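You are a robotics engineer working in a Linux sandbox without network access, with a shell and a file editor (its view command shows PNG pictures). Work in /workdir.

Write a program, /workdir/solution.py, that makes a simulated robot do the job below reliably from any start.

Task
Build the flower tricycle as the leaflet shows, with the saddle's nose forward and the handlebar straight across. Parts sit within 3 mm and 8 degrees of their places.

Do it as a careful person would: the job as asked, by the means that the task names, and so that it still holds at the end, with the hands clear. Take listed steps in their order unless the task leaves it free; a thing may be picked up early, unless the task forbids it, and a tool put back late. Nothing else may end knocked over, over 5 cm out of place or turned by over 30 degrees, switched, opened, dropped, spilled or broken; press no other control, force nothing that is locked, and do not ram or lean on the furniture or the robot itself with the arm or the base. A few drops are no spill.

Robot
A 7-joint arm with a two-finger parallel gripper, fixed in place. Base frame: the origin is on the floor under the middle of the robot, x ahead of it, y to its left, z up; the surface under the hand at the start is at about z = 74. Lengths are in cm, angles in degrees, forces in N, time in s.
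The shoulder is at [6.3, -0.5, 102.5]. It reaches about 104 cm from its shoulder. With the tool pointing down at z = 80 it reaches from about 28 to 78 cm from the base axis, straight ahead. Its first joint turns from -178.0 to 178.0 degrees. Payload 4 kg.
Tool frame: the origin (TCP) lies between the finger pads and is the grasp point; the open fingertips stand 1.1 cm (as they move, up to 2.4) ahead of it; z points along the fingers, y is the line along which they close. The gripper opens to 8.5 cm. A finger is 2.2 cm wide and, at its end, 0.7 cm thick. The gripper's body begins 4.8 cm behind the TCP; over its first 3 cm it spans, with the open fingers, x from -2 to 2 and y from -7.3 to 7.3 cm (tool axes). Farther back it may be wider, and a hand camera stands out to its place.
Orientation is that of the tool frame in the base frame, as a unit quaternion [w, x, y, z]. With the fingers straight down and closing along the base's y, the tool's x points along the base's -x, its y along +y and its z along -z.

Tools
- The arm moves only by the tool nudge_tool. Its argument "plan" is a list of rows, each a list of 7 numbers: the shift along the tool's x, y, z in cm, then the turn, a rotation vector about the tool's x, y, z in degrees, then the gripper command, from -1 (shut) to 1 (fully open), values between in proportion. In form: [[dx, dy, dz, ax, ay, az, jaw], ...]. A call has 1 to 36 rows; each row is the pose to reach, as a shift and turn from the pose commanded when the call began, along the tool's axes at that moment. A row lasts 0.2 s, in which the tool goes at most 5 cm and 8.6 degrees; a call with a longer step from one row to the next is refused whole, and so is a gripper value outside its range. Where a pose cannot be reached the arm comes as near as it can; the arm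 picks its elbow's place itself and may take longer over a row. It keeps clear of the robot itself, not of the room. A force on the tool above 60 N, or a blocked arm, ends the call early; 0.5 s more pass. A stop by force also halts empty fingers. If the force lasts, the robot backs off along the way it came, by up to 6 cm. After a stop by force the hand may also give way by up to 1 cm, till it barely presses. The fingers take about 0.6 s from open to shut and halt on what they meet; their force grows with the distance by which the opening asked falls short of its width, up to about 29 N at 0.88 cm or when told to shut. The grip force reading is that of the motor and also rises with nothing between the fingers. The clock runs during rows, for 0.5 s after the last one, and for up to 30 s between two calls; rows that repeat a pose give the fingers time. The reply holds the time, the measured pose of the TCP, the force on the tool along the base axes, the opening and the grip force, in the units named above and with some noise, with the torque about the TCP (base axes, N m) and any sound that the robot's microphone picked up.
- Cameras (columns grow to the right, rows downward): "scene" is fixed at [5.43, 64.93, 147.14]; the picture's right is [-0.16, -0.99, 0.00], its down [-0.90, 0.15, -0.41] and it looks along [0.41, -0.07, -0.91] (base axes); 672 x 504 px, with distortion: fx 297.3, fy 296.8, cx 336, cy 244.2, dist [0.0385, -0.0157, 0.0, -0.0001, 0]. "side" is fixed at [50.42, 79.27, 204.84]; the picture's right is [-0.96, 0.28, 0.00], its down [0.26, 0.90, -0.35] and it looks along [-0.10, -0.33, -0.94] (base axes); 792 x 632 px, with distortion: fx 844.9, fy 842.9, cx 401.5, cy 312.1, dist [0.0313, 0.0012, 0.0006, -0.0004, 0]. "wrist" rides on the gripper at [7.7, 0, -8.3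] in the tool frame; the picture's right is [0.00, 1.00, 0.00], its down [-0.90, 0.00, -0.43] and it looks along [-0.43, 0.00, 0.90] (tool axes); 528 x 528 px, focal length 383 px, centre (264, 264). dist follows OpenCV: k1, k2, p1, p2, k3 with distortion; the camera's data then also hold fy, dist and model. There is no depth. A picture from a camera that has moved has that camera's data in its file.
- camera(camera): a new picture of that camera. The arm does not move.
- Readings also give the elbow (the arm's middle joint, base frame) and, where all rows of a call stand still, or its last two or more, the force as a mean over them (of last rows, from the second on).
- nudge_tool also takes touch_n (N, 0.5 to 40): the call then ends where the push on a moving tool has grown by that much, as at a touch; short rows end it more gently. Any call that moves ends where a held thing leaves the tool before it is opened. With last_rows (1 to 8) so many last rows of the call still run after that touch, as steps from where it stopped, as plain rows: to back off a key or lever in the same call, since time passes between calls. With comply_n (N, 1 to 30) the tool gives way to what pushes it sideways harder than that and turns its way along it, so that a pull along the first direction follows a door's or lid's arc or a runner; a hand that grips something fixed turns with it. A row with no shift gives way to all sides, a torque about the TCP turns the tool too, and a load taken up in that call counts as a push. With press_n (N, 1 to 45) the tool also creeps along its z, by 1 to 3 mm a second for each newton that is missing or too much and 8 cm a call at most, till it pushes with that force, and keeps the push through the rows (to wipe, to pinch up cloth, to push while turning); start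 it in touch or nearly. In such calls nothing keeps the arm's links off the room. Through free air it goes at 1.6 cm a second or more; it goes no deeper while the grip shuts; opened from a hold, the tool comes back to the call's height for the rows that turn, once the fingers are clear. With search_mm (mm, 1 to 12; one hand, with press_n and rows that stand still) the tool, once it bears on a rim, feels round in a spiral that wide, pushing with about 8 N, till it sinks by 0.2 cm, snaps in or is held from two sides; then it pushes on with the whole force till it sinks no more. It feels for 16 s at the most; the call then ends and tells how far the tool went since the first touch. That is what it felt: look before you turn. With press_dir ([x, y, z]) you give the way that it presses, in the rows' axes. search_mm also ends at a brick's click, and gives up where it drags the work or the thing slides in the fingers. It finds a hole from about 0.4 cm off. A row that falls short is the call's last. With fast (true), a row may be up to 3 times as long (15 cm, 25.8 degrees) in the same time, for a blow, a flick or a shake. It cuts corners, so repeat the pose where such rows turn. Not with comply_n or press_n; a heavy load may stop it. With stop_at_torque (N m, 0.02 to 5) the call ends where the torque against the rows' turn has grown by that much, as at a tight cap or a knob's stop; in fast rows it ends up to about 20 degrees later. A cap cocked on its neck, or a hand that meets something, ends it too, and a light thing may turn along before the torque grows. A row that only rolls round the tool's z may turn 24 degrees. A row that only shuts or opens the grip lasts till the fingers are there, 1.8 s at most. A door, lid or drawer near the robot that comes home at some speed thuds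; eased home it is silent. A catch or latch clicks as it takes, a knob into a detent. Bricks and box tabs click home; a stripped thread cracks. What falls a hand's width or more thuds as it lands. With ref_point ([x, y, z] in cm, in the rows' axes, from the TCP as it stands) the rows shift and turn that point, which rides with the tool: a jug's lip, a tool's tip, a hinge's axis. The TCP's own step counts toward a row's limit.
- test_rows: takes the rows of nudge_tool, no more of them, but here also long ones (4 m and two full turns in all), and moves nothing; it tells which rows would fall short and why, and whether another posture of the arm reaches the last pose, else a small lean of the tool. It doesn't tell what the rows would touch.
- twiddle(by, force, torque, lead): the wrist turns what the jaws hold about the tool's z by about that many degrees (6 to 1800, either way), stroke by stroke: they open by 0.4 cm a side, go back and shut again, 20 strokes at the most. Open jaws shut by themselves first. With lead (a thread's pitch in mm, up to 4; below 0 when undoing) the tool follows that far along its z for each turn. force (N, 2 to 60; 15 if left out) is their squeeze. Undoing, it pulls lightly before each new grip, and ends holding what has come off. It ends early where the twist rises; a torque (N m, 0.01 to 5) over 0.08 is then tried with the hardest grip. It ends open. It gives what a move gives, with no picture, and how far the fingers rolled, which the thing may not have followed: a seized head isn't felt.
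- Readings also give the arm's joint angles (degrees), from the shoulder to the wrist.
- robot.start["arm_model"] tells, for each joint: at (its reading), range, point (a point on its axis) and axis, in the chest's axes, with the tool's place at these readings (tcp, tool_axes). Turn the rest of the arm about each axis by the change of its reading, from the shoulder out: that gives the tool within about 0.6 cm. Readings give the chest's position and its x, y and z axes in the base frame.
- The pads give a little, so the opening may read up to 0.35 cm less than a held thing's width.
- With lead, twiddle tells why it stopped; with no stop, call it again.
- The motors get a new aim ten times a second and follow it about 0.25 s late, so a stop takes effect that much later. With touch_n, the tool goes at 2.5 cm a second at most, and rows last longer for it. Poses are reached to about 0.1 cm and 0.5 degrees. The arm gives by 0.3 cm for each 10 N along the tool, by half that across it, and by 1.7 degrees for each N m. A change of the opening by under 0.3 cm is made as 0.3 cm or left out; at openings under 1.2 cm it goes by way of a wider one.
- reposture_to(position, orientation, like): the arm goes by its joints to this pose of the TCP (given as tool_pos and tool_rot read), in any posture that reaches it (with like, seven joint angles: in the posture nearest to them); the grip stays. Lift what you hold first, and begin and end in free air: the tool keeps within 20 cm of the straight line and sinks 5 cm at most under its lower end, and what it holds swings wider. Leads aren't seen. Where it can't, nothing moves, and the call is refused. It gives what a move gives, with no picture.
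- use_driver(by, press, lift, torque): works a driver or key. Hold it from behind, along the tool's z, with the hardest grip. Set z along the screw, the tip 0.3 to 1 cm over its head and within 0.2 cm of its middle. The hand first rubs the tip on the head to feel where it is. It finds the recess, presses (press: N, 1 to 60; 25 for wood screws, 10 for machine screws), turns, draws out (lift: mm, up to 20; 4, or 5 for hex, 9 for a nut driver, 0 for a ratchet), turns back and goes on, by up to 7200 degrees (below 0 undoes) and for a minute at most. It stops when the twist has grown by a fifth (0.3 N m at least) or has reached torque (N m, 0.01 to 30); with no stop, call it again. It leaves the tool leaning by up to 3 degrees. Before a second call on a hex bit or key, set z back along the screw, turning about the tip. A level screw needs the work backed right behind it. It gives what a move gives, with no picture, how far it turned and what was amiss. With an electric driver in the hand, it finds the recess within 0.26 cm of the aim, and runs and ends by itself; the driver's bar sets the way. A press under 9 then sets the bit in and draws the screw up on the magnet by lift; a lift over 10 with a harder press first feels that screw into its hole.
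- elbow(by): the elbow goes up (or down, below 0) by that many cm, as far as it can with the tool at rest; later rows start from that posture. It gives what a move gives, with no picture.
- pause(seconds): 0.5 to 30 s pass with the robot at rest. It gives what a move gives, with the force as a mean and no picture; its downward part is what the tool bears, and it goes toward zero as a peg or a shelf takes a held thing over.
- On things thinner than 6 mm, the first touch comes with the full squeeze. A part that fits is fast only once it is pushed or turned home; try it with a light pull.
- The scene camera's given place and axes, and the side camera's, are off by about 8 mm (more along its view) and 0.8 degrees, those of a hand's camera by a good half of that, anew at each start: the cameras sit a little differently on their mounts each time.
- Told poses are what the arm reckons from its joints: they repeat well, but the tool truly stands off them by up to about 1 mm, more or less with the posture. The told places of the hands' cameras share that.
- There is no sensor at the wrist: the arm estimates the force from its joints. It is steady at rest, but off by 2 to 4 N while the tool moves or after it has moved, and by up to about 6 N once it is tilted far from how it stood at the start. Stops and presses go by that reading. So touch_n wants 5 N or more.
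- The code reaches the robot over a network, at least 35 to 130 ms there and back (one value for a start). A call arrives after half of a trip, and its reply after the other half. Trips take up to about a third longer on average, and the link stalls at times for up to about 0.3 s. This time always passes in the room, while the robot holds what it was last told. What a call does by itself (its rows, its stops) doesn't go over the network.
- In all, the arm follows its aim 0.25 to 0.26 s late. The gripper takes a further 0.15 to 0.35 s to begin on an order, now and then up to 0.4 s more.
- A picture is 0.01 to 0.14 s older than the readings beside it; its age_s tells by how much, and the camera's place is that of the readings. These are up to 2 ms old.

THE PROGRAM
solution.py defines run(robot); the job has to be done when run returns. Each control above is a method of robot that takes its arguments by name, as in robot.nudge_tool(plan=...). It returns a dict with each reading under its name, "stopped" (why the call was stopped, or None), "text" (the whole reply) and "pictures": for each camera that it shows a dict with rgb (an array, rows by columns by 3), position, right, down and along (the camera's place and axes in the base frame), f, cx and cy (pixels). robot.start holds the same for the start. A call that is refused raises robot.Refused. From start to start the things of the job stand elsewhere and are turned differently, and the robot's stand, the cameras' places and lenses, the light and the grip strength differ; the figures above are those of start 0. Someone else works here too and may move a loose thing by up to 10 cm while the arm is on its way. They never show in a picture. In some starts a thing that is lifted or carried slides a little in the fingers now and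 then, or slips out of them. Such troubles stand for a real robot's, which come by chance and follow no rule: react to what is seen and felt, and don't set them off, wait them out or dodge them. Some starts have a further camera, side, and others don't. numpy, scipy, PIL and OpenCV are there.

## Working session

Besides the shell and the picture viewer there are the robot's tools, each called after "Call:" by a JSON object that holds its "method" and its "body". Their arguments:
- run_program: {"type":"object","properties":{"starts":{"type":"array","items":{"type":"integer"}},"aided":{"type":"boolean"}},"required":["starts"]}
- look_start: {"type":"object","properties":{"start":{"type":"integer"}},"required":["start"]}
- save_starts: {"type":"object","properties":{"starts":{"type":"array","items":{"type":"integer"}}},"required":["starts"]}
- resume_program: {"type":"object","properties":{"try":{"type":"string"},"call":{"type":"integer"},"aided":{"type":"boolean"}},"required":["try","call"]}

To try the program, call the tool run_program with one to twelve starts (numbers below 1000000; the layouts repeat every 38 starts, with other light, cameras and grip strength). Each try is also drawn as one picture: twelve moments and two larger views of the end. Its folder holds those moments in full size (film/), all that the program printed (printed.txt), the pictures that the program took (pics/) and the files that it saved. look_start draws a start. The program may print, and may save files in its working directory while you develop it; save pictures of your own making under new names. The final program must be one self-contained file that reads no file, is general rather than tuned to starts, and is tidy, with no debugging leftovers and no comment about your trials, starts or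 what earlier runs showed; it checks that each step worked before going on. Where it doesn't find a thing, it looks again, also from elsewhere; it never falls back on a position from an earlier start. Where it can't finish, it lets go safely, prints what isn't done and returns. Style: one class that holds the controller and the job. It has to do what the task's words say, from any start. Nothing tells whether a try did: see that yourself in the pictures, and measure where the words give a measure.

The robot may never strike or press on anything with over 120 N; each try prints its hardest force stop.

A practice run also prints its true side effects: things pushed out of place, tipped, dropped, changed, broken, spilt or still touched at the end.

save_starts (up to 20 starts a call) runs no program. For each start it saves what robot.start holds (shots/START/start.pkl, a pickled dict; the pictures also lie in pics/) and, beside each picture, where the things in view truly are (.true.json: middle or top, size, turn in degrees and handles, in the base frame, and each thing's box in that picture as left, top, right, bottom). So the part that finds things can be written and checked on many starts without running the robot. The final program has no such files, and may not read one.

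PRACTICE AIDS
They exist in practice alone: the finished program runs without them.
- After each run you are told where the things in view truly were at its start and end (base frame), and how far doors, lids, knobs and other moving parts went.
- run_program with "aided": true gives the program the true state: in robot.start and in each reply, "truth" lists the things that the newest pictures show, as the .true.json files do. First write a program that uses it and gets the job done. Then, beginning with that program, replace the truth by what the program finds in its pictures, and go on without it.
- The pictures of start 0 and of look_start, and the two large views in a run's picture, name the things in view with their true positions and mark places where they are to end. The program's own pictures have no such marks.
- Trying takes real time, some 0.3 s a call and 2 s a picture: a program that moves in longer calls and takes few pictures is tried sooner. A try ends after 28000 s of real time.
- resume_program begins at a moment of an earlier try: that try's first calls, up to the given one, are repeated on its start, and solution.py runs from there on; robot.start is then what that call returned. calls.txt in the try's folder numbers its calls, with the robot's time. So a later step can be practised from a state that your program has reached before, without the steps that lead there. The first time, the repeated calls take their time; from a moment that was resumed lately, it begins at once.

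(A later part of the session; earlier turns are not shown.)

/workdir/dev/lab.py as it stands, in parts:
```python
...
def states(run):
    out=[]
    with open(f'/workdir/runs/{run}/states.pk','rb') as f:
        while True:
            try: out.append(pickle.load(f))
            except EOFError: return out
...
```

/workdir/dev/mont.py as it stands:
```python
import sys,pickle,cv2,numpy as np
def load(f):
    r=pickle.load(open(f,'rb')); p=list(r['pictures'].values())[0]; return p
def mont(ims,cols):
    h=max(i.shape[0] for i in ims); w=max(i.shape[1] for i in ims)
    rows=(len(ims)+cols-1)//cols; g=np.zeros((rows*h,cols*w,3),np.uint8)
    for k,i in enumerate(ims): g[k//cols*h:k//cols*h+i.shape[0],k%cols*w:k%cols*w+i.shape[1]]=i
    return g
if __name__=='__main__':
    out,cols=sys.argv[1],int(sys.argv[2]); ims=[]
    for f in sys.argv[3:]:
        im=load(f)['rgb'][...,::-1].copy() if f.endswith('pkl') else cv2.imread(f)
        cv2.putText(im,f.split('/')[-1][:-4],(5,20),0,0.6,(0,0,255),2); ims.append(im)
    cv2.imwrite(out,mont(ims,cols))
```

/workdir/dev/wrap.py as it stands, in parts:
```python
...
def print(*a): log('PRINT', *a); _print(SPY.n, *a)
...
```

Call:
{"method": "run_program", "body": {"starts": [54,55,58,59,60,61], "aided": true}}

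```text
start 54: the program ran to its end; ended at 47 s after 17 calls; force stops 0; side effects: none; picture: runs/023_start54/film.png
truly, at the start (base frame, cm): tricycle frame middle [37.5, 35.1, 80.5], turned -157.0 degrees; coiled paper wheel middle [13.7, 53.3, 79.1], turned -75.0 degrees; coiled paper wheel middle [20.0, 55.0, 79.1], turned -75.0 degrees; coiled paper wheel middle [26.2, 56.9, 79.1], turned -75.0 degrees; red linchpin middle [64.2, 28.6, 76.7], turned 70.0 degrees; orange paper rose middle [58.8, 30.7, 76.2], turned 91.0 degrees; red linchpin middle [83.4, 12.5, 74.8], turned 169.0 degrees; orange paper rose middle [59.3, 5.3, 76.2], turned -10.0 degrees; black saddle middle [77.0, 6.7, 75.2], turned 43.0 degrees; gold handlebar middle [75.2, 15.4, 77.5], turned -45.0 degrees; blue-headed axle middle [45.4, 14.0, 76.1], turned -20.0 degrees; woven flower holder middle [77.8, 30.4, 75.7], turned -92.0 degrees; wheel stand middle [20.0, 55.1, 75.0], turned -75.0 degrees; axle rest middle [45.2, 13.5, 75.1], turned -20.0 degrees
truly, at the end (base frame, cm): tricycle frame middle [37.5, 35.1, 80.5], turned -157.0 degrees; coiled paper wheel middle [13.7, 53.3, 79.1], turned -75.0 degrees; coiled paper wheel middle [20.0, 55.0, 79.1], turned -75.0 degrees; coiled paper wheel middle [26.2, 56.9, 79.1], turned -75.0 degrees; red linchpin middle [64.2, 28.6, 76.7], turned 70.0 degrees; orange paper rose middle [58.8, 30.7, 76.2], turned 91.0 degrees; red linchpin middle [83.4, 12.5, 74.8], turned 169.0 degrees; orange paper rose middle [59.3, 5.3, 76.2], turned -10.0 degrees; black saddle middle [77.0, 6.7, 75.2], turned 43.0 degrees; gold handlebar middle [75.2, 15.4, 77.5], turned -45.0 degrees; blue-headed axle middle [45.4,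 14.0, 76.1], turned -20.0 degrees; woven flower holder middle [77.8, 30.4, 75.7], turned -92.0 degrees
10 Stopped: the camera could not be checked on the frame
10 Not done: left rear wheel, right rear wheel, left linchpin, right linchpin, front wheel, front axle, flower holder, left rose, right rose, saddle, handlebar

start 55: the program ran to its end; ended at 796 s after 399 calls; force stops 0; side effects: none; picture: runs/023_start55/film.png
truly, at the start (base frame, cm): tricycle frame middle [32.1, 39.1, 80.5], turned 27.0 degrees; coiled paper wheel middle [9.8, 46.1, 79.1], turned -19.0 degrees; coiled paper wheel middle [11.9, 52.2, 79.1], turned -19.0 degrees; coiled paper wheel middle [13.7, 58.5, 79.1], turned -19.0 degrees; red linchpin middle [61.3, 11.0, 76.7], turned 64.0 degrees; orange paper rose middle [58.9, -5.0, 76.2], turned -16.0 degrees; red linchpin middle [64.6, 29.6, 74.8], turned 90.0 degrees; orange paper rose middle [71.2, 36.5, 76.2], turned 8.0 degrees; black saddle middle [55.0, 0.1, 75.2], turned -142.0 degrees; gold handlebar middle [67.5, 16.4, 77.5], turned -44.0 degrees; blue-headed axle middle [40.1, 19.7, 76.1], turned -55.0 degrees; woven flower holder middle [48.6, 1.7, 75.7], turned 83.0 degrees; wheel stand middle [11.7, 52.3, 75.0], turned -19.0 degrees
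truly, at the end (base frame, cm): tricycle frame middle [32.1, 39.6, 80.5], turned 27.0 degrees; coiled paper wheel middle [21.8, 40.3, 80.1], turned 27.0 degrees; coiled paper wheel middle [39.8, 43.7, 79.9], turned 27.0 degrees; coiled paper wheel middle [26.8, 30.7, 80.1], turned 27.0 degrees; red linchpin middle [20.7, 42.2, 80.9], turned 62.0 degrees; orange paper rose middle [23.4, 37.2, 85.5], turned -7.0 degrees; red linchpin middle [27.7, 28.8, 80.9], turned -167.0 degrees; orange paper rose middle [25.2, 33.8, 85.5], turned 72.0 degrees; black saddle middle [30.4, 38.7, 84.7], turned 27.0 degrees; gold handlebar middle [34.6, 40.9, 88.1], turned -153.0 degrees; blue-headed axle middle [40.3, 42.7, 79.9], turned 27.0 degrees; woven flower holder middle [24.3, 35.5, 83.6], turned 28.0 degrees; wheel stand middle [11.7, 52.3, 75.0], turned -19.0 degrees; axle rest middle [39.7, 19.4, 75.1], turned -55.0 degrees; leaflet middle [57.1, 60.7, 87.3], turned -41.0 degrees
186 front axle: the axle did not go in
200 front axle: the axle did not go in
399 The tricycle is built.

start 58: the program ran to its end; ended at 1038 s after 540 calls; force stops 0; side effects: tc axle on the floor; picture: runs/023_start58/film.png
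truly, at the start (base frame, cm): tricycle frame middle [33.9, 41.3, 80.5], turned -40.0 degrees; coiled paper wheel middle [9.9, 56.0, 79.1], turned -70.0 degrees; coiled paper wheel middle [16.0, 58.2, 79.1], turned -70.0 degrees; coiled paper wheel middle [22.0, 60.7, 79.1], turned -70.0 degrees; red linchpin middle [36.1, 13.1, 74.8], turned 96.0 degrees; orange paper rose middle [48.9, 28.8, 76.2], turned -60.0 degrees; red linchpin middle [45.0, 13.3, 74.8], turned 114.0 degrees; orange paper rose middle [47.0, 50.7, 76.2], turned -41.0 degrees; black saddle middle [61.7, 33.9, 75.2], turned -58.0 degrees; gold handlebar middle [70.6, 18.3, 77.5], turned -49.0 degrees; blue-headed axle middle [42.4, 21.2, 76.1], turned -35.0 degrees; woven flower holder middle [54.3, 9.6, 75.7], turned -101.0 degrees; axle rest middle [42.1, 20.7, 75.1], turned -35.0 degrees; pin block middle [63.1, 20.8, 75.2], turned -49.0 degrees
truly, at the end (base frame, cm): tricycle frame middle [36.2, 34.2, 82.2], turned -17.0 degrees; coiled paper wheel middle [44.5, 31.7, 82.7], turned 162.0 degrees; coiled paper wheel middle [29.6, 42.1, 80.7], turned -17.0 degrees; coiled paper wheel middle [26.3, 31.6, 80.7], turned -17.0 degrees; red linchpin middle [25.5, 29.6, 81.5], turned -73.0 degrees; orange paper rose middle [50.3, 32.2, 76.3], turned -3.0 degrees; red linchpin middle [30.1, 44.1, 81.5], turned -99.0 degrees; orange paper rose middle [47.0, 50.7, 76.2], turned -41.0 degrees; black saddle middle [61.7, 33.9, 75.2], turned -58.0 degrees; gold handlebar middle [70.6, 18.3, 77.5], turned -49.0 degrees; blue-headed axle middle [32.1, 15.8, 0.8], turned -104.0 degrees; woven flower holder middle [54.3, 9.6, 75.7], turned -101.0 degrees
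229 front axle: the axle did not go in
242 front axle: the axle did not go in
271 front axle: the axle did not go in
281 front axle: the axle did not go in
309 front axle: the axle did not go in
311 front axle: the frame is not where it was
313 front axle: the axle left the fingers
336 front axle: the frame is not where it was
368 front axle: the frame is not where it was
400 front axle: the frame is not where it was
446 front axle: the frame is not where it was
478 front axle: the frame is not where it was
510 front axle: the frame is not where it was
540 front axle: no axle was found
540 Not done: front axle, flower holder, left rose, right rose, saddle, handlebar

start 59: the program ran to its end; ended at 786 s after 409 calls; force stops 0; side effects: none; picture: runs/023_start59/film.png
truly, at the start (base frame, cm): tricycle frame middle [40.3, 32.7, 80.5], turned 18.0 degrees; coiled paper wheel middle [23.4, 49.5, 79.1], turned -55.0 degrees; coiled paper wheel middle [28.8, 53.2, 79.1], turned -55.0 degrees; coiled paper wheel middle [33.9, 57.2, 79.1], turned -55.0 degrees; red linchpin middle [42.2, 10.8, 74.8], turned -45.0 degrees; orange paper rose middle [73.3, 6.0, 76.2], turned 151.0 degrees; red linchpin middle [75.9, 28.0, 74.8], turned 8.0 degrees; orange paper rose middle [58.2, -0.3, 76.2], turned -36.0 degrees; black saddle middle [57.3, 6.9, 75.2], turned -75.0 degrees; gold handlebar middle [73.4, 18.2, 77.5], turned -51.0 degrees; blue-headed axle middle [50.7, 15.3, 76.1], turned -49.0 degrees; woven flower holder middle [70.2, -4.5, 75.7], turned -157.0 degrees; wheel stand middle [28.7, 53.4, 75.0], turned -55.0 degrees
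truly, at the end (base frame, cm): tricycle frame middle [40.1, 32.6, 80.5], turned 19.0 degrees; coiled paper wheel middle [30.0, 34.9, 80.1], turned 19.0 degrees; coiled paper wheel middle [33.6, 24.6, 80.1], turned 19.0 degrees; coiled paper wheel middle [48.3, 35.5, 79.9], turned 19.0 degrees; red linchpin middle [29.3, 36.9, 80.9], turned 169.0 degrees; orange paper rose middle [32.4, 28.0, 85.5], turned -48.0 degrees; red linchpin middle [34.3, 22.6, 80.9], turned 111.0 degrees; orange paper rose middle [31.2, 31.6, 85.5], turned 52.0 degrees; black saddle middle [38.3, 32.0, 84.7], turned 14.0 degrees; gold handlebar middle [42.8, 33.5, 88.1], turned -161.0 degrees; blue-headed axle middle [48.7, 34.3, 79.9], turned 19.0 degrees; woven flower holder middle [31.8, 29.8, 83.6], turned -161.0 degrees; wheel stand middle [28.7, 53.4, 75.0], turned -55.0 degrees; axle rest middle [50.3, 15.0, 75.1], turned -49.0 degrees; leaflet middle [62.8, 55.1, 87.3], turned -48.0 degrees; pin block middle [66.0, 20.9, 75.2], turned -51.0 degrees
252 flower holder: the holder lies otherwise than planned for
408 The tricycle is built.

start 60: the program ran to its end; ended at 804 s after 405 calls; force stops 0; side effects: none; picture: runs/023_start60/film.png
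truly, at the start (base frame, cm): tricycle frame middle [34.9, 35.8, 80.5], turned -15.0 degrees; coiled paper wheel middle [16.9, 53.7, 79.1], turned -56.0 degrees; coiled paper wheel middle [22.3, 57.3, 79.1], turned -56.0 degrees; coiled paper wheel middle [27.5, 61.2, 79.1], turned -56.0 degrees; red linchpin middle [49.4, 4.1, 74.8], turned -151.0 degrees; orange paper rose middle [47.9, 54.2, 76.2], turned 29.0 degrees; red linchpin middle [59.1, 43.7, 74.8], turned 166.0 degrees; orange paper rose middle [56.8, -2.5, 76.2], turned -86.0 degrees; black saddle middle [83.2, 14.9, 75.2], turned -4.0 degrees; gold handlebar middle [71.6, 18.9, 77.5], turned -45.0 degrees; blue-headed axle middle [49.1, 16.6, 76.1], turned -67.0 degrees; woven flower holder middle [59.1, 6.8, 75.7], turned -55.0 degrees; wheel stand middle [22.2, 57.5, 75.0], turned -56.0 degrees; axle rest middle [48.6, 16.4, 75.1], turned -67.0 degrees; leaflet middle [57.5, 64.4, 87.3], turned -43.0 degrees
truly, at the end (base frame, cm): tricycle frame middle [34.9, 35.8, 80.5], turned -14.0 degrees; coiled paper wheel middle [27.7, 43.3, 80.1], turned -14.0 degrees; coiled paper wheel middle [25.0, 32.7, 80.1], turned 166.0 degrees; coiled paper wheel middle [43.3, 33.7, 79.9], turned 166.0 degrees; red linchpin middle [28.3, 45.4, 80.9], turned -81.0 degrees; orange paper rose middle [26.8, 39.8, 85.5], turned 15.0 degrees; red linchpin middle [24.4, 30.6, 80.9], turned -34.0 degrees; orange paper rose middle [25.9, 36.1, 85.5], turned -75.0 degrees; black saddle middle [33.0, 36.2, 84.7], turned -15.0 degrees; gold handlebar middle [37.6, 35.1, 88.1], turned 166.0 degrees; blue-headed axle middle [43.1, 32.6, 79.9], turned -14.0 degrees; woven flower holder middle [26.4, 38.0, 83.6], turned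 -15.0 degrees; wheel stand middle [22.2, 57.5, 75.0], turned -56.0 degrees; axle rest middle [48.6, 16.4, 75.1], turned -67.0 degrees; leaflet middle [57.5, 64.4, 87.3], turned -43.0 degrees
405 The tricycle is built.

start 61: the program ran to its end; ended at 782 s after 388 calls; force stops 0; side effects: none; picture: runs/023_start61/film.png
truly, at the start (base frame, cm): tricycle frame middle [31.2, 32.1, 80.5], turned 83.0 degrees; coiled paper wheel middle [9.7, 47.2, 79.1], turned -48.0 degrees; coiled paper wheel middle [14.6, 51.6, 79.1], turned -48.0 degrees; coiled paper wheel middle [19.2, 56.2, 79.1], turned -48.0 degrees; red linchpin middle [36.8, 6.4, 74.8], turned -46.0 degrees; orange paper rose middle [65.6, 0.9, 76.2], turned -156.0 degrees; red linchpin middle [40.4, 5.2, 74.8], turned 48.0 degrees; orange paper rose middle [73.3, 31.1, 76.2], turned -138.0 degrees; black saddle middle [45.8, 2.4, 75.2], turned 61.0 degrees; gold handlebar middle [67.1, 13.7, 77.5], turned -47.0 degrees; blue-headed axle middle [44.0, 12.0, 76.1], turned -57.0 degrees; woven flower holder middle [53.4, 4.1, 75.7], turned 17.0 degrees; wheel stand middle [14.5, 51.7, 75.0], turned -48.0 degrees
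truly, at the end (base frame, cm): tricycle frame middle [31.2, 32.1, 80.5], turned 83.0 degrees; coiled paper wheel middle [32.2, 40.7, 79.9], turned -97.0 degrees; coiled paper wheel middle [35.5, 22.6, 80.1], turned -97.0 degrees; coiled paper wheel middle [24.7, 24.0, 80.1], turned -97.0 degrees; red linchpin middle [37.6, 22.3, 80.9], turned -112.0 degrees; orange paper rose middle [28.2, 23.6, 85.5], turned 115.0 degrees; red linchpin middle [22.6, 24.3, 80.9], turned -146.0 degrees; orange paper rose middle [32.0, 23.2, 85.5], turned -53.0 degrees; black saddle middle [31.0, 30.2, 84.7], turned 83.0 degrees; gold handlebar middle [31.5, 34.8, 88.1], turned -97.0 degrees; blue-headed axle middle [33.3, 40.6, 79.9], turned 83.0 degrees; woven flower holder middle [30.1, 23.4, 83.6], turned -97.0 degrees; wheel stand middle [14.5, 51.7, 75.0], turned -48.0 degrees; axle rest middle [43.5, 11.7, 75.1], turned -57.0 degrees; leaflet middle [47.3, 64.7, 87.3], turned -36.0 degrees; pin block middle [59.6, 15.9, 75.2], turned -47.0 degrees
73 left linchpin: the pin lies otherwise than planned for
388 The tricycle is built.
```

```bash
cd /workdir; sh dev/L 023_start54 0 20 200; cat dev/v.py; python3 - <<'E'
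exec(open('/workdir/dev/lab.py').read())
S=states('023_start54'); ims=[cv2.imdecode(s['png'],1)[...,::-1] for s in S]; print([s['n'] for s in S])
ims=[cv2.resize(i,(396,396)) for i in ims]
while len(ims)%4: ims.append(ims[0]*0)
cv2.imwrite('/tmp/v.png',np.vstack([np.hstack(ims[k:k+4]) for k in range(0,len(ims),4)]))
E
```

```text
1 rep 0 [32.62,36.66,116.66] F[0.4,4.2,-2.5] w 8.51 0.1 [ 58 -5 0 99 7 51 -12]
3 rep 0 [22.67,44.23,112.07] F[0.9,2.7,-1.6] w 8.51 0.1 [ 31 5 -50 97 21 54 -24]
4 rep 0 [12.37,47.51,116.59] F[1.1,3.0,-1.8] w 8.51 0.1 [ 4 10 -94 95 27 54 -30]
6 rep 0 [45.39,31.2,116.44] F[0.3,3.4,-1.9] w 8.51 0.0 [ 5 16 -46 74 14 74 -29]
7 rep 0 [23.36,-48.8,115.34] F[1.3,0.8,0.0] w 8.51 0.1 [-62 15 -5 75 22 75 -42]
8 rep 0 [-45.28,-1.51,122.12] F[1.4,-1.0,0.0] w 8.51 0.0 [-127 14 39 76 31 74 -55]
9 rep 0 [-10.51,47.96,116.63] F[1.1,1.9,0.0] w 8.51 0.0 [-132 -38 68 94 64 79 -56]
10 REFUSED reposture_to it found no way there; nothing moved
10 REFUSED reposture_to it found no way there; nothing moved
10 REFUSED reposture_to it found no way there; nothing moved
10 REFUSED reposture_to it found no way there; nothing moved
10 REFUSED reposture_to it found no way there; nothing moved
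10 REFUSED reposture_to it found no way there; nothing moved
10 REFUSED reposture_to it found no way there; nothing moved
10 PRINT Stopped: the camera could not be checked on the frame
10 PRINT Not done: left rear wheel, right rear wheel, left linchpin, right linchpin, front wheel, front axle, flower holder, left rose, right rose, saddle, handlebar
10 END cpu 3
# python3 dev/v.py run n1 n2 ... : overlays
exec(open('/workdir/dev/lab.py').read())
run=sys.argv[1]; ims=[]
for n in sys.argv[2:]:
    b,V,tr=at(run,int(n)); ims.append(scene(b,V[-1],scale=1 if len(sys.argv)>6 else 1.4,name=n,step=5))
cols=2 if len(ims)<=4 else 3
while len(ims)%cols: ims.append(ims[0]*0)
cv2.imwrite('/tmp/v.png',np.vstack([np.hstack(ims[i:i+cols]) for i in range(0,len(ims),cols)]))
[2, 5, 10]
```

View /tmp/v.png

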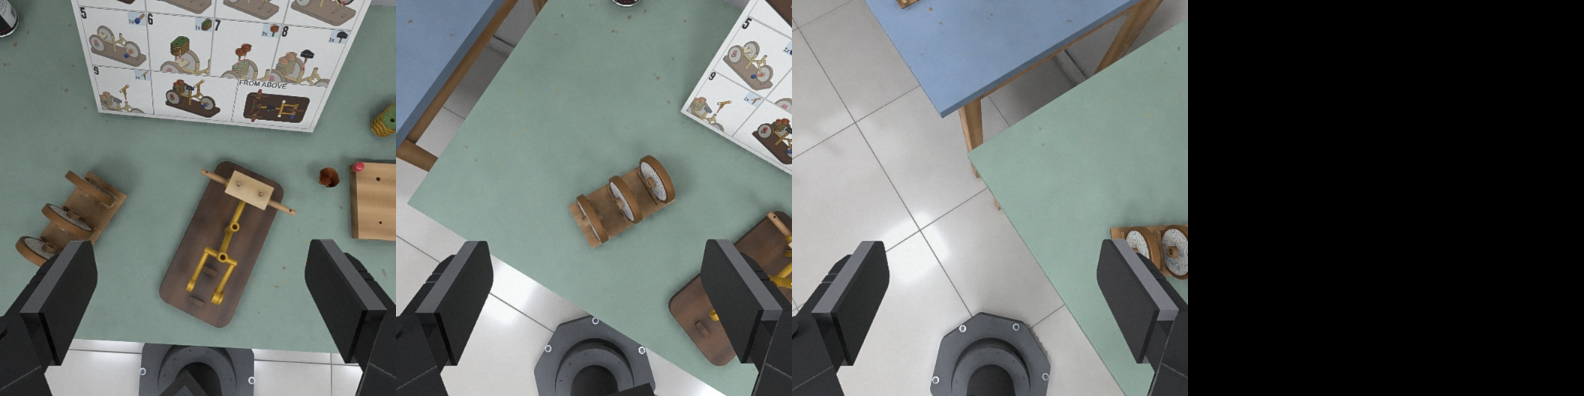

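```bash
cd /workdir; sh dev/L 023_start58 186 316 190 | grep -v "nud [23] \[" | cut -c1-170
```

```text
186 locate frame 3 moved [0.01,-0.0,0.0,0.02,-0.01,0.04] err [0.05,-0.0,0.04] tilt 0/0
186 grip wheel [0.09,-0.04,-0.11,0.33,-0.1,0.49] err [0.1,-0.09,0.16] tilt 90/90
188 nud 11 {'touch_n': 8} [40.45,35.73,84.97] F[2.2,0.7,0.1] w 1.4 26.9 stopped in row 11: TOUCH
189 locate frame 1 moved [0.02,-0.02,-0.0,0.01,-0.01,0.03] err [0.06,-0.02,0.03] tilt 0/0
189 grip wheel [0.0,-0.01,-0.0,-0.07,-0.07,0.4] err [0.1,-0.1,0.17] tilt 90/90
191 nud 6 [40.48,35.77,90.03] F[2.5,2.8,-0.4] w 2.37 0.0 
192 locate frame 1 moved [-0.01,0.03,0.02,0.07,0.08,-0.02] err [0.05,0.01,0.05] tilt 0/0
192 MOUNTED front wheel 1 True [-0.01,0.04,0.21,0.34] err [0.11,-0.11,0.24] tilt 90/90
192 PLAN front axle to table cost 10.4 w 1.99 0 -7 cpu 24
194 rep 0 [37.89,21.89,95.44] F[2.6,1.1,-1.0] w 2.37 0.1 [ 34 16 0 105 0 58 20]
196 locate axle 1 moved [0.1,-0.01,-0.0,0.01,-0.01,-0.5] err [0.1,0.07,0.03] tilt 90/90
197 nud 5 [41.14,19.5,83.18] F[1.6,2.5,0.4] w 3.12 0.1 
198 locate axle 2 moved [-0.01,0.04,-0.01,0.06,-0.05,0.79] err [0.1,0.11,0.02] tilt 90/90
199 nud 12 {'touch_n': 9} [41.21,19.56,78.22] F[1.4,1.5,-1.0] w 3.12 0.1 
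202 nud 5 [41.24,19.59,81.24] F[1.0,1.1,-2.2] w 2.0 25.0 
202 LOW 6 6 6 6 5 4 5 7 7 7 7 7 7 7 7 7 7 7 5 4 4 4 6 6 cpu 0.0
203 nud 30 [63.9,-2.4,83.01] F[1.7,2.8,-0.2] w 2.0 24.7 
204 grip axle [0.0,0.0,-0.0,0.02,-0.25,0.15] err [0.09,0.21,0.03] tilt 83/82
205 nud 4 [63.82,-2.5,78.14] F[0.6,0.3,4.8] w 2.0 24.8 
206 nud 5 {'touch_n': 7} [63.83,-2.5,78.13] F[0.5,1.1,2.1] w 2.0 24.7 stopped in row 3: TOUCH
208 nud 6 [64.13,-1.93,83.08] F[1.0,2.6,-0.2] w 2.88 0.1 
208 PLAN front axle to front axle cost 2.8 w 1.99 -8 -1 cpu 7
209 nud 4 [64.13,-1.95,95.57] F[1.4,0.4,-0.7] w 2.88 0.1 
210 rep 0 [60.12,-0.88,95.58] F[2.5,0.9,-0.6] w 2.88 0.0 [ 3 38 0 68 6 77 54]
212 locate axle 1 moved [0.05,-0.2,-0.0,-0.04,-0.12,-1.01] err [0.1,0.01,-0.32] tilt 83/90
213 nud 5 [63.62,-2.99,83.19] F[1.9,1.7,-0.5] w 3.04 0.2 
214 locate axle 2 moved [-0.08,0.07,-0.0,0.23,0.14,2.01] err [0.02,0.08,-0.32] tilt 83/90
215 nud 12 {'touch_n': 9} [63.24,-3.58,78.24] F[3.9,2.3,1.6] w 3.04 0.1 
218 nud 5 [63.28,-3.58,81.27] F[1.2,2.4,-0.2] w 1.96 26.7 
218 LOW 4 4 4 4 4 5 7 7 7 7 7 7 7 7 7 7 6 5 4 5 6 6 6 6 6 6 5 4 6 8 8 cpu 0.0
219 nud 36 [34.34,25.14,84.32] F[2.3,1.0,-0.4] w 1.96 26.4 
221 locate frame 1 moved [0.05,0.02,-0.02,-0.09,0.15,0.05] err [0.1,0.03,0.03] tilt 0/0
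221 grip axle [-0.03,0.04,-0.0,0.01,1.55,0.77] err [0.01,0.11,-0.25] tilt 92/97
223 locate frame 2 moved [0.02,0.01,-0.0,0.06,0.04,-0.01] err [0.11,0.03,0.03] tilt 0/0
223 grip axle [-0.01,-0.0,-0.01,-0.03,0.57,-0.01] err [0.07,0.04,-0.27] tilt 91/95
225 locate frame 3 moved [-0.0,-0.0,0.0,0.06,-0.05,-0.05] err [0.11,0.03,0.03] tilt 0/0
225 grip axle [-0.06,0.0,-0.03,0.14,2.41,-0.01] err [0.01,-0.03,-0.25] tilt 93/94
227 nud 8 {'touch_n': 8} [35.8,30.06,82.35] F[2.5,1.6,0.0] w 1.92 26.3 
228 locate frame 1 moved [0.31,0.4,-0.0,-0.22,-0.21,1.96] err [0.03,0.13,0.03] tilt 0/0
228 grip axle [0.0,0.01,0.02,-0.15,-0.07,0.13] err [-0.03,-0.02,-0.09] tilt 90/88
229 nud 4 [34.56,28.65,82.32] F[1.6,5.0,-0.6] w 1.92 26.5 
229 PRINT front axle: the axle did not go in
229 PLAN front axle to front axle cost 0.5 w 1.99 -12 -5 cpu 0
229 LOW None cpu 0.0
229 HIGH
230 nud 5 [34.56,28.59,96.39] F[1.2,1.2,-0.7] w 1.92 26.0 
231 rep 0 [33.88,27.29,99.63] F[0.9,1.3,1.3] w 1.92 26.2 [ 40 6 -2 112 -3 50 12]
232 locate frame 1 moved [-0.01,-0.06,0.0,0.0,0.09,-0.05] err [0.02,0.07,0.03] tilt 0/0
232 grip axle [0.04,-0.0,0.01,-0.02,-0.23,-0.2] err [0.02,0.07,-0.07] tilt 108/106
233 nud 9 [33.84,27.18,85.36] F[0.8,1.6,0.0] w 1.92 26.2 
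234 locate frame 2 moved [0.03,0.02,-0.01,0.09,0.0,0.1] err [0.05,0.09,0.02] tilt 0/0
234 grip axle [0.01,-0.0,0.02,0.05,-1.32,0.11] err [0.07,0.09,-0.1] tilt 89/88
236 locate frame 3 moved [-0.01,0.0,0.0,0.13,0.0,-0.09] err [0.04,0.09,0.02] tilt 0/0
236 grip axle [-0.0,0.0,0.0,0.01,-0.2,-0.04] err [-0.01,0.01,-0.08] tilt 90/90
238 nud 8 {'touch_n': 8} [36.4,30.3,82.28] F[1.1,0.2,-1.7] w 1.92 26.3 
239 locate frame 1 moved [0.02,0.02,-0.0,-0.04,0.06,-0.16] err [0.06,0.01,0.02] tilt 0/0
239 grip axle [-0.05,-0.01,-0.04,-0.05,1.87,-0.19] err [-0.01,-0.06,0.07] tilt 92/89
240 nud 14 {'touch_n': 8} [38.61,33.08,82.29] F[1.3,-2.6,-1.6] w 1.92 26.6 
241 locate frame 1 moved [0.27,0.27,0.01,-0.04,-0.11,1.45] err [0.13,0.08,0.03] tilt 0/0
241 grip axle [0.0,0.01,-0.0,-0.02,0.05,0.11] err [0.01,-0.03,-0.06] tilt 90/88
242 nud 8 [35.31,28.98,82.39] F[2.1,1.8,-0.1] w 1.92 25.9 
242 PRINT front axle: the axle did not go in
242 PLAN front axle to table cost 3.8 w 1.99 -12 -13 cpu 19
242 LOW None cpu 0.0
242 HIGH
243 nud 5 [35.27,28.99,96.43] F[0.7,1.0,-1.7] w 1.92 26.3 
244 rep 0 [44.33,16.91,99.54] F[1.0,2.1,1.3] w 1.92 26.4 [25 20 -2 92 5 71 54]
245 grip axle [0.04,-0.01,0.02,-0.12,-1.37,-0.14] err [-0.01,0.09,-0.08] tilt 89/89
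246 nud 8 [44.29,16.76,78.15] F[1.7,2.3,0.9] w 1.92 26.0 
247 nud 5 {'touch_n': 7} [44.37,16.85,77.57] F[1.4,2.4,0.8] w 1.92 26.2 
249 nud 6 [44.48,17.78,82.52] F[1.1,1.0,-1.7] w 2.93 0.0 
249 PLAN front axle to front axle cost 2.5 w 1.99 -8 1 cpu 3
250 nud 4 [44.44,17.83,95.67] F[1.5,1.3,-1.7] w 2.93 0.1 
251 rep 0 [40.45,17.83,95.57] F[0.8,1.7,-2.5] w 2.93 0.1 [ 30 20 -2 101 7 64 46]
253 locate axle 1 moved [0.06,0.05,-0.02,0.02,0.04,0.37] err [0.0,0.1,0.11] tilt 83/84
254 nud 5 [44.5,17.35,82.3] F[1.0,1.5,-0.2] w 3.12 0.0 
255 locate axle 2 moved [-0.03,0.01,0.01,0.06,-0.0,0.04] err [-0.03,0.11,0.11] tilt 83/84
256 nud 11 {'touch_n': 9} [44.36,16.78,77.36] F[0.9,1.3,-1.0] w 3.12 0.0 
259 nud 5 [44.37,16.76,80.39] F[1.3,2.7,-0.3] w 1.92 23.1 
259 LOW 4 4 4 4 4 5 5 5 5 5 6 8 8 cpu 0.0
260 nud 16 [34.33,27.31,85.15] F[1.9,2.2,-1.3] w 1.92 22.9 
261 locate frame 1 moved [-0.23,-0.23,0.0,-0.01,0.16,-0.9] err [0.1,0.05,0.03] tilt 0/0
261 grip axle [0.04,0.02,0.06,-0.04,2.97,0.4] err [0.12,0.16,0.1] tilt 93/91
263 locate frame 2 moved [0.01,0.0,-0.0,0.0,0.0,-0.04] err [0.11,0.05,0.03] tilt 0/0
263 grip axle [-0.12,-0.0,0.31,0.0,-3.22,-0.12] err [0.04,0.03,-0.18] tilt 87/88
265 locate frame 3 moved [0.0,0.0,-0.02,0.01,0.07,0.03] err [0.11,0.06,0.01] tilt 0/0
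265 grip axle [-0.0,-0.0,0.0,-0.01,0.0,-0.01] err [-0.04,0.03,-0.14] tilt 90/92
267 nud 9 {'touch_n': 8} [36.48,30.46,82.38] F[4.6,-3.0,-1.3] w 1.92 23.3 
268 locate frame 1 moved [0.26,0.31,0.02,0.07,-0.14,1.33] err [0.07,0.07,0.03] tilt 0/0
268 grip axle [0.02,0.02,0.0,-0.02,-0.35,0.26] err [-0.05,0.09,-0.04] tilt 90/89
269 nud 15 {'touch_n': 8} [39.08,33.52,82.39] F[1.9,0.6,-2.3] w 1.92 23.2 
270 locate frame 1 moved [0.24,0.44,0.0,-0.05,-0.11,1.97] err [0.01,0.11,0.03] tilt 0/0
270 grip axle [-0.01,-0.01,-0.01,0.05,0.39,-0.33] err [-0.02,0.06,0.0] tilt 90/89
271 nud 8 [35.8,29.44,82.46] F[0.6,1.2,0.0] w 1.92 23.5 
271 PRINT front axle: the axle did not go in
271 PLAN front axle to front axle cost 0.3 w 1.99 -7 0 cpu 0
271 LOW 10 10 10 10 10 cpu 0.0
272 nud 8 [35.29,27.91,87.09] F[1.1,3.1,-1.4] w 1.92 22.7 
273 locate frame 1 moved [-0.53,-0.86,0.01,-0.08,0.03,-3.95] err [0.08,0.05,0.04] tilt 0/0
273 grip axle [-0.29,0.04,1.19,-0.13,-4.65,1.47] err [0.18,0.21,0.12] tilt 86/59
275 locate frame 2 moved [0.0,-0.01,-0.01,-0.04,0.1,-0.02] err [0.08,0.04,0.03] tilt 0/0
275 grip axle [-0.35,-0.03,0.56,0.25,-10.83,-0.76] err [-0.1,-0.1,-0.38] tilt 79/63
277 locate frame 3 moved [-0.02,0.0,-0.01,-0.03,0.02,0.03] err [0.06,0.04,0.02] tilt 0/0
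277 grip axle [0.0,-0.0,-0.01,0.02,0.08,-0.02] err [-0.06,-0.04,-0.46] tilt 90/74
279 nud 8 {'touch_n': 8} [36.11,29.97,83.46] F[1.3,1.4,0.4] w 1.92 22.3 
280 locate frame 1 moved [0.35,0.48,0.02,0.04,0.01,2.11] err [0.01,0.02,0.04] tilt 0/0
280 grip axle [0.2,0.03,-0.65,-0.14,1.36,0.13] err [-0.04,-0.04,0.12] tilt 91/76
281 PRINT front axle: the axle did not go in
281 PLAN front axle to table cost 3.9 w 1.99 7 7 cpu 18
281 LOW 10 10 10 10 8 6 5 5 5 4 4 4 6 6 cpu 0.0
282 nud 20 [44.26,16.46,83.71] F[1.2,2.0,-0.4] w 1.92 22.9 
283 grip axle [-0.19,-0.03,0.72,0.26,-14.76,-0.5] err [-0.06,-0.02,-0.43] tilt 68/65
284 nud 6 [44.24,15.71,78.52] F[2.0,-0.1,0.8] w 1.92 22.4 
285 nud 5 {'touch_n': 7} [44.21,15.71,77.85] F[2.2,1.4,1.5] w 1.92 22.3 
287 nud 6 [43.96,13.9,82.62] F[2.1,-0.4,-0.7] w 2.93 0.0 
287 PLAN front axle to front axle cost 2.5 w 1.99 -8 -1 cpu 4
288 nud 4 [43.95,13.87,95.73] F[1.3,0.5,0.5] w 2.93 0.1 
289 rep 0 [40.47,17.84,95.56] F[2.1,2.6,-0.4] w 2.93 0.1 [ 31 20 -1 101 7 65 47]
291 locate axle 1 moved [0.18,-0.0,-0.12,-0.14,0.11,0.71] err [0.05,0.13,0.11] tilt 83/84
292 nud 5 [44.62,17.3,82.33] F[2.3,3.2,-1.3] w 3.08 0.0 
293 locate axle 2 moved [-0.02,0.09,-0.0,0.09,0.01,0.15] err [0.02,0.22,0.11] tilt 83/84
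294 nud 11 {'touch_n': 9} [44.56,16.76,77.38] F[1.8,1.9,-1.4] w 3.04 0.0 
297 nud 5 [44.56,16.73,80.38] F[1.4,2.6,-0.6] w 1.92 26.3 
297 LOW 4 4 4 4 4 5 5 5 5 5 6 8 8 cpu 0.0
298 nud 16 [34.52,27.42,85.14] F[2.5,1.5,-1.1] w 1.92 25.8 
299 locate frame 1 moved [0.06,0.0,-0.01,0.08,0.03,0.12] err [0.07,0.02,0.03] tilt 0/0
299 grip axle [-0.19,0.01,0.35,-0.03,-0.67,0.55] err [-0.02,0.03,-0.22] tilt 89/91
301 locate frame 2 moved [0.01,-0.01,0.0,0.01,0.04,-0.02] err [0.08,0.01,0.03] tilt 0/0
301 grip axle [-0.0,0.0,0.0,-0.03,-0.02,-0.01] err [0.03,0.07,-0.24] tilt 90/91
303 locate frame 3 moved [-0.03,0.02,-0.02,-0.07,-0.05,0.0] err [0.05,0.04,0.01] tilt 0/0
303 grip axle [-0.0,-0.0,-0.0,-0.11,0.06,-0.02] err [0.03,0.02,-0.23] tilt 90/91
305 nud 9 {'touch_n': 8} [37.23,30.94,82.4] F[2.8,1.0,-1.8] w 1.96 26.3 
306 locate frame 1 moved [0.21,0.25,0.02,0.13,-0.06,0.98] err [0.06,0.09,0.03] tilt 0/0
306 grip axle [0.01,0.01,0.0,0.16,-0.45,-0.01] err [-0.03,0.06,-0.1] tilt 89/89
307 nud 15 {'touch_n': 8} [39.6,34.0,82.37] F[2.5,-0.5,-2.7] w 1.92 26.1 
308 locate frame 1 moved [0.37,0.66,0.0,-0.04,-0.1,3.1] err [0.03,0.05,0.03] tilt 0/0
308 grip axle [-0.01,-0.0,-0.01,0.01,0.4,-0.1] err [0.02,0.08,-0.05] tilt 90/89
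309 nud 7 [36.81,30.18,82.46] F[2.1,1.9,-0.9] w 1.92 26.0 
309 PRINT front axle: the axle did not go in
309 PLAN front axle to front axle cost 0.7 w 1.99 -7 0 cpu 0
309 LOW 10 10 10 10 10 cpu 0.0
310 nud 8 [36.34,28.53,87.29] F[2.9,1.7,-5.6] w 1.96 26.1 
311 PRINT front axle: the frame is not where it was
313 rep 0 [34.58,31.52,100.35] F[2.4,1.4,0.0] w 0.92 0.0 [ 47 12 0 102 -2 57 10] stopped: the held thing left the tool
313 PRINT front axle: the axle left the fingers
315 rep 0 [29.33,35.84,107.66] F[1.7,0.1,-1.4] w 8.53 0.1 [ 55 -2 -4 109 6 46 -12]
```

```bash
cd /workdir; sed -n 1,232p dev/models.py
```

```text
# ---------------------------------------------------------------- the kit (each part's z is along its peg or axis)

def peg(length, radius, tip, colour, drawn=True):
    return lathe([(-length, tip), (-length + 1.9 * (radius - tip), radius), (0, radius)], colour, drawn=drawn)


def knob(low, high, radius, below, above, colour, **placing):
    """A cylinder with rounded edges."""
    return lathe([(low, radius - below), (low + 0.3 * below, radius - 0.3 * below), (low + below, radius),
                  (high - above, radius), (high - 0.3 * above, radius - 0.3 * above), (high, radius - above)],
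                 colour, **placing)


REAR, FRONT, SEAT, HEAD = (-8.81, 0, 6.13), (8.72, 0, 6.02), (-2.0, 0, 10.8), (2.8, 0, 13.0)
BOARD, PLATFORM, PEG_Y, PIN_Y, HUB_Y, EYE_Y = 1.4, 7.9, 1.95, 7.61, 5.47, 2.6
SPINS = [pose(rotation=Z * spin) for spin in range(0, 360, 15)]
HOLDER_TOP, BLOCK_TOP, RACK_PITCH, RACK_AXIS, REST_AXIS = 3.4, 2.42, 6.5, 5.1, 2.1


def frame_pieces():
    rear, front = np.array(REAR), np.array(FRONT)
    fork = np.array([HEAD[0], 0, 9.26])
    pieces = [slab(rounded(13.97, 6.75, 2.15), 0, BOARD, 'walnut'),
              lathe([(-8.6, 0.33), (-8.2, 0.5), (8.2, 0.5), (8.6, 0.33)], 'wood', rear, Y),
              rod(rear - 3.86 * Y, rear + 3.86 * Y, 0.77, 'gold'), rod((REAR[0], 0, BOARD), rear, 0.5, 'gold'),
              box((REAR[0] - 2, REAR[0] + 2), (-3.5, 3.5), (PLATFORM - 0.3, PLATFORM), 'pale'),
              rod((SEAT[0], 0, BOARD), SEAT, 0.68, 'gold'), hole(SEAT, Z, 0.365),
              rod((HEAD[0], 0, 8.7), HEAD, 0.68, 'gold'), hole(HEAD, Z, 0.365),
              rod(rear, (SEAT[0], 0, 6.2), 0.5, 'gold'), rod((SEAT[0], 0, 6.2), (HEAD[0], 0, 9.64), 0.5, 'gold'),
              rod(fork - 2.6 * Y, fork + 2.6 * Y, 0.47, 'gold'),
              rod(front - 1.7 * Y, front - EYE_Y * Y, 1.12, 'gold', 24),
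              rod(front + 1.7 * Y, front + 3.15 * Y, 1.12, 'gold', 24)]
    for side in (-1, 1):
        stud = np.array([REAR[0], side * PEG_Y, PLATFORM])
        pieces += [rod(stud, stud + Z, 0.32, 'wood'), hole(rear + [0, side * PIN_Y, 0.48], Z, 0.2),
                   rod(fork + side * 2.155 * Y, front + [-0.7, side * 2.155, 0.4], 0.395, 'gold'),
                   box(FRONT[0] + side * 2.81 + np.array([-0.45, 0.45]), (-1.36, 1.36), (BOARD, 2.0), 'walnut')]
    return pieces


def saddle_pieces():
    def outline(inset):
        arcs = [((1.9, 0.28), 0.27, 0, 71.5), ((-1.115, 0.68), 0.845, 71.5, 180),
                ((-1.115, -0.68), 0.845, 180, 288.5), ((1.9, -0.28), 0.27, 288.5, 360)]
        return [np.array(centre) + (radius - inset) * heading(a)[:2]
                for centre, radius, first, last in arcs for a in np.linspace(first, last, 5)]
    seat = [[(*p, z) for p in outline(inset)] for z, inset in [(0.65, 0.13), (0.78, 0), (1.62, 0), (1.76, 0.13)]]
    return [peg(2.0, 0.346, 0.22, 'wood'), lathe([(0, 0.605), (0.65, 0.605)], 'gold'), loft(seat, 'black')]


def wheel_pieces():
    rim = lathe([(-0.69, 4.38), (-0.57, 4.49), (0.57, 4.49), (0.69, 4.38)], 'brown', count=48)
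    faces = [lathe([(0.6, 3.76), (0.73, 3.76)], 'white', axis=side * Z, count=32) for side in (-1, 1)]
    return [rim, *faces, lathe([(-1.59, 1.0), (1.59, 1.0)], 'wood'), hole(1.59 * Z, Z, 0.56), hole(-1.59 * Z, -Z, 0.56)]


def holder_pieces():
    weave = slab(rounded(2.08, 4.0, 2.03), 0, 3.15, 'gold')
    weave.crease[:] = False
    return [weave, slab(rounded(1.83, 3.8, 1.82), 3.05, HOLDER_TOP, 'moss'),
            *[hole((0, side * PEG_Y, HOLDER_TOP), Z, 0.37) for side in (-1, 1)]]


def rack_pieces():
    pieces = [box((-4.5, 4.5), (-9, 9), (0, 0.6), 'wood')]
    for k in (-1, 0, 1):
        pieces += [box((-3.3, 3.3), k * RACK_PITCH + side * np.array([0.78, 1.3]), (0.6, 2.0), 'wood', False)
                   for side in (-1, 1)]
    return pieces


def rest_pieces():
    """The axle's rest; the axle lies along x with the inner face of its head at x = 1.15."""
    pieces = [box((-4, 4), (-2, 2), (0, 0.3), 'wood'), box((1.8, 2.5), (-1.6, 1.6), (0.3, 1.1), 'wood', False),
              box((-2.95, -2.25), (-1.6, 1.6), (0.3, 1.6), 'wood', False)]
    return pieces + [box((x, x + 0.6), (side * 0.55, side * 1.05), (0.3, 2.2), 'wood', False)
                     for x in (-0.05, -3.55) for side in (-1, 1)]


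def leaflet_pieces():
    """The leaflet leans back along its y."""
    sheet = [[(-21, y, z), (21, y, z), (21, y + 0.2, z), (-21, y + 0.2, z)] for y, z in [(-9.65, 0), (3.8, 26.5)]]
    prop = [[(-15, a, z), (15, a, z), (15, b, z), (-15, b, z)] for a, b, z in [(-8, 9.65, 0), (0.5, 1.0, 19)]]
    return [loft(sheet, 'print'), loft(prop, 'white', False)]


def finger_shape(opening):
    """What the hand's camera sees of the fingers."""
    boxes = hand_boxes(opening, opening)[:FINGER_BOXES // 2]
    return shape([box(xs, side * np.maximum(ys, opening / 2), zs, 'black', False)
                  for xs, ys, zs in boxes.transpose(0, 2, 1) for side in (-1, 1)])


def strip_shape(opening):
    """The light strips on the edges of the finger pads, on which the hand's camera is checked."""
    tip = fingertip(opening)
    return shape([box((1.1, 1.11), side * (opening / 2 + np.array([0.19, 0.7])), (tip - 3.76, tip - 0.33), 'any')
                  for side in (-1, 1)])


def surface_of(body, spacing):
    """Points spread over the outside of a shape, with their normals and colours; each stands for spacing squared."""
    chance = np.random.default_rng(0)
    points, normals, colours = [], [], []
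    for piece in body.pieces:
        if not len(piece.quads):
            continue
        a, b, c, d, normal = piece.quads.transpose(1, 0, 2)
        ends = np.cumsum(np.linalg.norm(np.cross(d - a, c - b), axis=1) / 2) / spacing ** 2
        k = np.searchsorted(ends, np.arange(0.5, ends[-1]))
        order = np.arange(len(k))[:, None] + chance.integers(1000)
        u, v = order * 0.7548777 % 1, order * 0.5698403 % 1
        first, second = (np.linalg.norm(e[k], axis=1, keepdims=True) + 1e-6 for e in (b - a, d - c))
        v = (np.sqrt(first ** 2 + v * (second ** 2 - first ** 2) + 1e-12) - first + 1e-6 * v) / (second - first + 1e-6)
        v = np.clip(np.where(np.abs(second - first) < 1e-3, order * 0.5698403 % 1, v), 0, 1)
        points.append((a[k] + u * (b - a)[k]) * (1 - v) + (c[k] + u * (d - c)[k]) * v)
        normals.append(normal[k])
        colours += [piece.colour] * len(k)
    points, normals = np.vstack(points), np.vstack(normals)
    depth = np.maximum.reduceat((points + 0.01 * normals) @ body.planes[:, :3].T - body.planes[:, 3], body.firsts, axis=1)
    outside = depth.min(1) > 0
    return SimpleNamespace(points=points[outside], normals=normals[outside], colours=np.array(colours)[outside],
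                           area=spacing ** 2)


def rest_pose(body, up, height=None, yaws=range(0, 360, 15), handy=False):
    """A way to lie on a level top at z = 0: the direction in the shape that points up, and its origin's height.

    Where the shape's z isn't upright, its peg points along x. Parts are put aside only in handy rests."""
    up = unit(up)
    rotation = axes_from(up, -Z if abs(up[2]) < 0.99 else X).T
    lowest = (body.corners @ up).min()
    return SimpleNamespace(pose=pose(Z * (-lowest if height is None else height), rotation), up=up, yaws=yaws, handy=handy)


def leaning(way, degrees):
    return np.asarray(way) * math.sin(math.radians(degrees)) + Z * math.cos(math.radians(degrees))


def flat_grip(middle, closing, width, across, sizes, cost=0.0, floors=()):
    """A grip on two opposite faces; the patch is what the pads should cover, across and along them.

    Floors are faces of the part that the fingertips stay over: (the pose in which the face is on top, its height)."""
    grid = np.linspace(-1, 1, 5)
    patch = [a * sizes[0] * np.asarray(across) + b * sizes[1] * np.cross(closing, across) for a in grid for b in grid]
    return SimpleNamespace(middle=np.array(middle, float), closing=np.array(closing, float), width=width,
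                           patch=np.array(patch), cost=cost, floors=floors)


def rod_grips(middle, axis, width, half_length, cost=0.0, floors=()):
    """The grips from all sides on a round piece."""
    return [flat_grip(middle, turn(axis * spin) @ X, width, axis, (half_length, 0), cost, floors) for spin in range(0, 180, 15)]


def describe_handling(kit):
    """Adds the key colours and their area, the rests, the grips, and the turns that leave each part the same."""
    half, once, side = range(0, 180, 15), [0], heading(71.5)
    flanks = [-side, -side * [1, -1, 1]]
    spins, halves, flips = SPINS, SPINS[::12], (np.eye(4), pose(rotation=X * 180))
    handling = {
        'leaflet': (['print'], 500, [dict(up=Z)], [], []),
        'frame': (['walnut'], 250, [dict(up=Z)],
                  [flat_grip(np.subtract(top, 1.3 * Z), Y, 1.36, Z, (1.0, 0), k) for k, top in enumerate((SEAT, HEAD))], []),
        'block': (['wood'], 250, [dict(up=Z, yaws=half)], [], []),
        'rack': (['wood'], 70, [dict(up=Z, yaws=half)], [], []),
        'rest': (['wood'], 16, [dict(up=Z)], [], []),
        'wheel': (['brown', 'white'], 20,
                  [dict(up=X, height=RACK_AXIS, yaws=half), dict(up=X, yaws=half, handy=True), dict(up=Z, yaws=once),
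                   dict(up=leaning(X, 15), yaws=range(0, 360, 30))],
                  [flat_grip(radius * heading(a), Z, 1.46, heading(a), (0.9, 0.8), cost)
                   for a in range(0, 360, 15) for radius, cost in ((2.55, 0), (3.25, 1.5))]
                  + [g for flip in flips for g in rod_grips(1.25 * flip[:3, 2], Z, 2.0, 0.3, 4, [(flip, 0.73)])],
                  [flip @ spin for flip in flips for spin in spins]),
        'pin': (['red'], 2.5,
                [dict(up=X, handy=True), dict(up=Z, height=BLOCK_TOP, yaws=once), dict(up=Z, yaws=once),
                 dict(up=-Z, yaws=once)],
                [*rod_grips(1.55 * Z, Z, 1.58, 0.43), flat_grip(0.3 * Z, Z, 3.99, X, (0.15, 0.15), 4)], spins),
        'axle': (['blue'], 3.4, [dict(up=X, height=REST_AXIS), dict(up=leaning(X, 83), handy=True), dict(up=-Z, yaws=once)],
                 rod_grips(1.05 * Z, Z, 1.99, 0.5), spins),
        'holder': (['moss', 'gold'], 26,
                   [dict(up=Z, yaws=half, handy=True), dict(up=X), dict(up=-Z, yaws=half)],
                   [flat_grip(2.3 * Z, X, 4.1, Y, (0.8, 0.9)), flat_grip(1.1 * Z, X, 4.1, Y, (0.8, 0.9), 1),
                    flat_grip(1.7 * Z, Y, 7.85, X, (0.1, 1.0), 4)], halves),
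        'rose': (['rose', 'stem'], 9.5,
                 [dict(up=Z, yaws=once), dict(up=Z, height=BLOCK_TOP, yaws=once), dict(up=-Z, yaws=once),
                  dict(up=leaning(X, 64), handy=True), dict(up=leaning(X, 85), handy=True)],
                 rod_grips(1.5 * Z, Z, 3.45, 0.55), spins),
        'saddle': (['black'], 6.5,
                   [dict(up=Z, height=BLOCK_TOP), dict(up=-Z), dict(up=X, handy=True), dict(up=-X)]
                   + [dict(up=heading(corner)) for corner in (-32, 32)]
                   + [dict(up=leaning(flank, tilt), handy=tilt == 90) for flank in flanks for tilt in (90, 72)],
                   [flat_grip((0.105, 0, 1.2), X, 4.13, Y, (0.28, 0.42)),
                    flat_grip((-1.115, 0, 1.2), Y, 3.05, X, (0, 0.42), 1),
                    *[flat_grip((0.12, k * 0.29, 1.2), heading(-k * 17.7), 4.28, Z, (0.42, 0), 1.5) for k in (-1, 1)],
                    *[flat_grip((*at, 1.2), Z, 1.11, X, (0.3, 0.3), 3) for at in [(1.5, 0), (-1.2, 1), (-1.2, -1)]]],
                   [np.eye(4)]),
        'handlebar': (['gold'], 9,
                      [dict(up=Z, height=BLOCK_TOP, yaws=half), dict(up=X, handy=True)],
                      [flat_grip(3.1 * Z, X, 1.18, Y, (0.8, 0.5)), *rod_grips(1.4 * Z, Z, 1.19, 0.8, 3)], halves)}
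    for kind, (keys, area, rests, grips, alike) in handling.items():
        body = kit[kind]
        body.keys, body.key_area, body.grips, body.alike = keys, area, grips, alike or [np.eye(4)]
        body.is_part, body.round, body.soft = bool(alike), len(alike) > 2, kind in ('holder', 'rose')
        body.rests = [rest_pose(body, **rest) for rest in rests]


def make_kit():
    caps = [knob(3.16, 4.38, 0.72, 0.1, 0.25, 'white', at=3.39 * Z, axis=side * Y) for side in (-1, 1)]
    kit = {
        'frame': frame_pieces(), 'wheel': wheel_pieces(), 'saddle': saddle_pieces(), 'rack': rack_pieces(),
        'rest': rest_pieces(), 'leaflet': leaflet_pieces(),
        'pin': [peg(1.7, 0.175, 0.06, 'brass'), lathe([(0, 0.405), (0.71, 0.405)], 'red'),
                knob(0.71, 2.29, 0.79, 0.41, 0.31, 'red')],
        'axle': [peg(5.2, 0.503, 0.27, 'wood'), knob(0, 1.87, 0.995, 0.4, 0.3, 'blue')],
        'rose': [peg(2.0, 0.335, 0.19, 'stem'), lathe([(0, 0.6), (0.4, 1.12)], 'stem'),
                 lathe([(0.4, 1.05), (0.6, 1.3), (0.95, 1.57), (1.99, 1.78), (2.4, 0.85)], 'rose')],
        'holder': holder_pieces(),
        'handlebar': [peg(2.0, 0.346, 0.22, 'wood'), rod((0, 0, 0), 3.39 * Z, 0.595, 'gold'),
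                      rod((0, -3.16, 3.39), (0, 3.16, 3.39), 0.585, 'gold'), *caps],
        'block': [box((-10, 10), (-7, 7), (0, BLOCK_TOP), 'wood')]}
    kit = {kind: shape(pieces) for kind, pieces in kit.items()}
    for body in kit.values():
        body.skin = surface_of(body, body.radius / 14)
        body.cloud = np.vstack([surface_of(body, max(0.3, body.radius / 30)).points, body.corners])
    describe_handling(kit)
    return kit


def make_slot(name, kind, place, axis, way, stroke):
    """A part's seat on the frame, the way that it goes in, and how far."""
```

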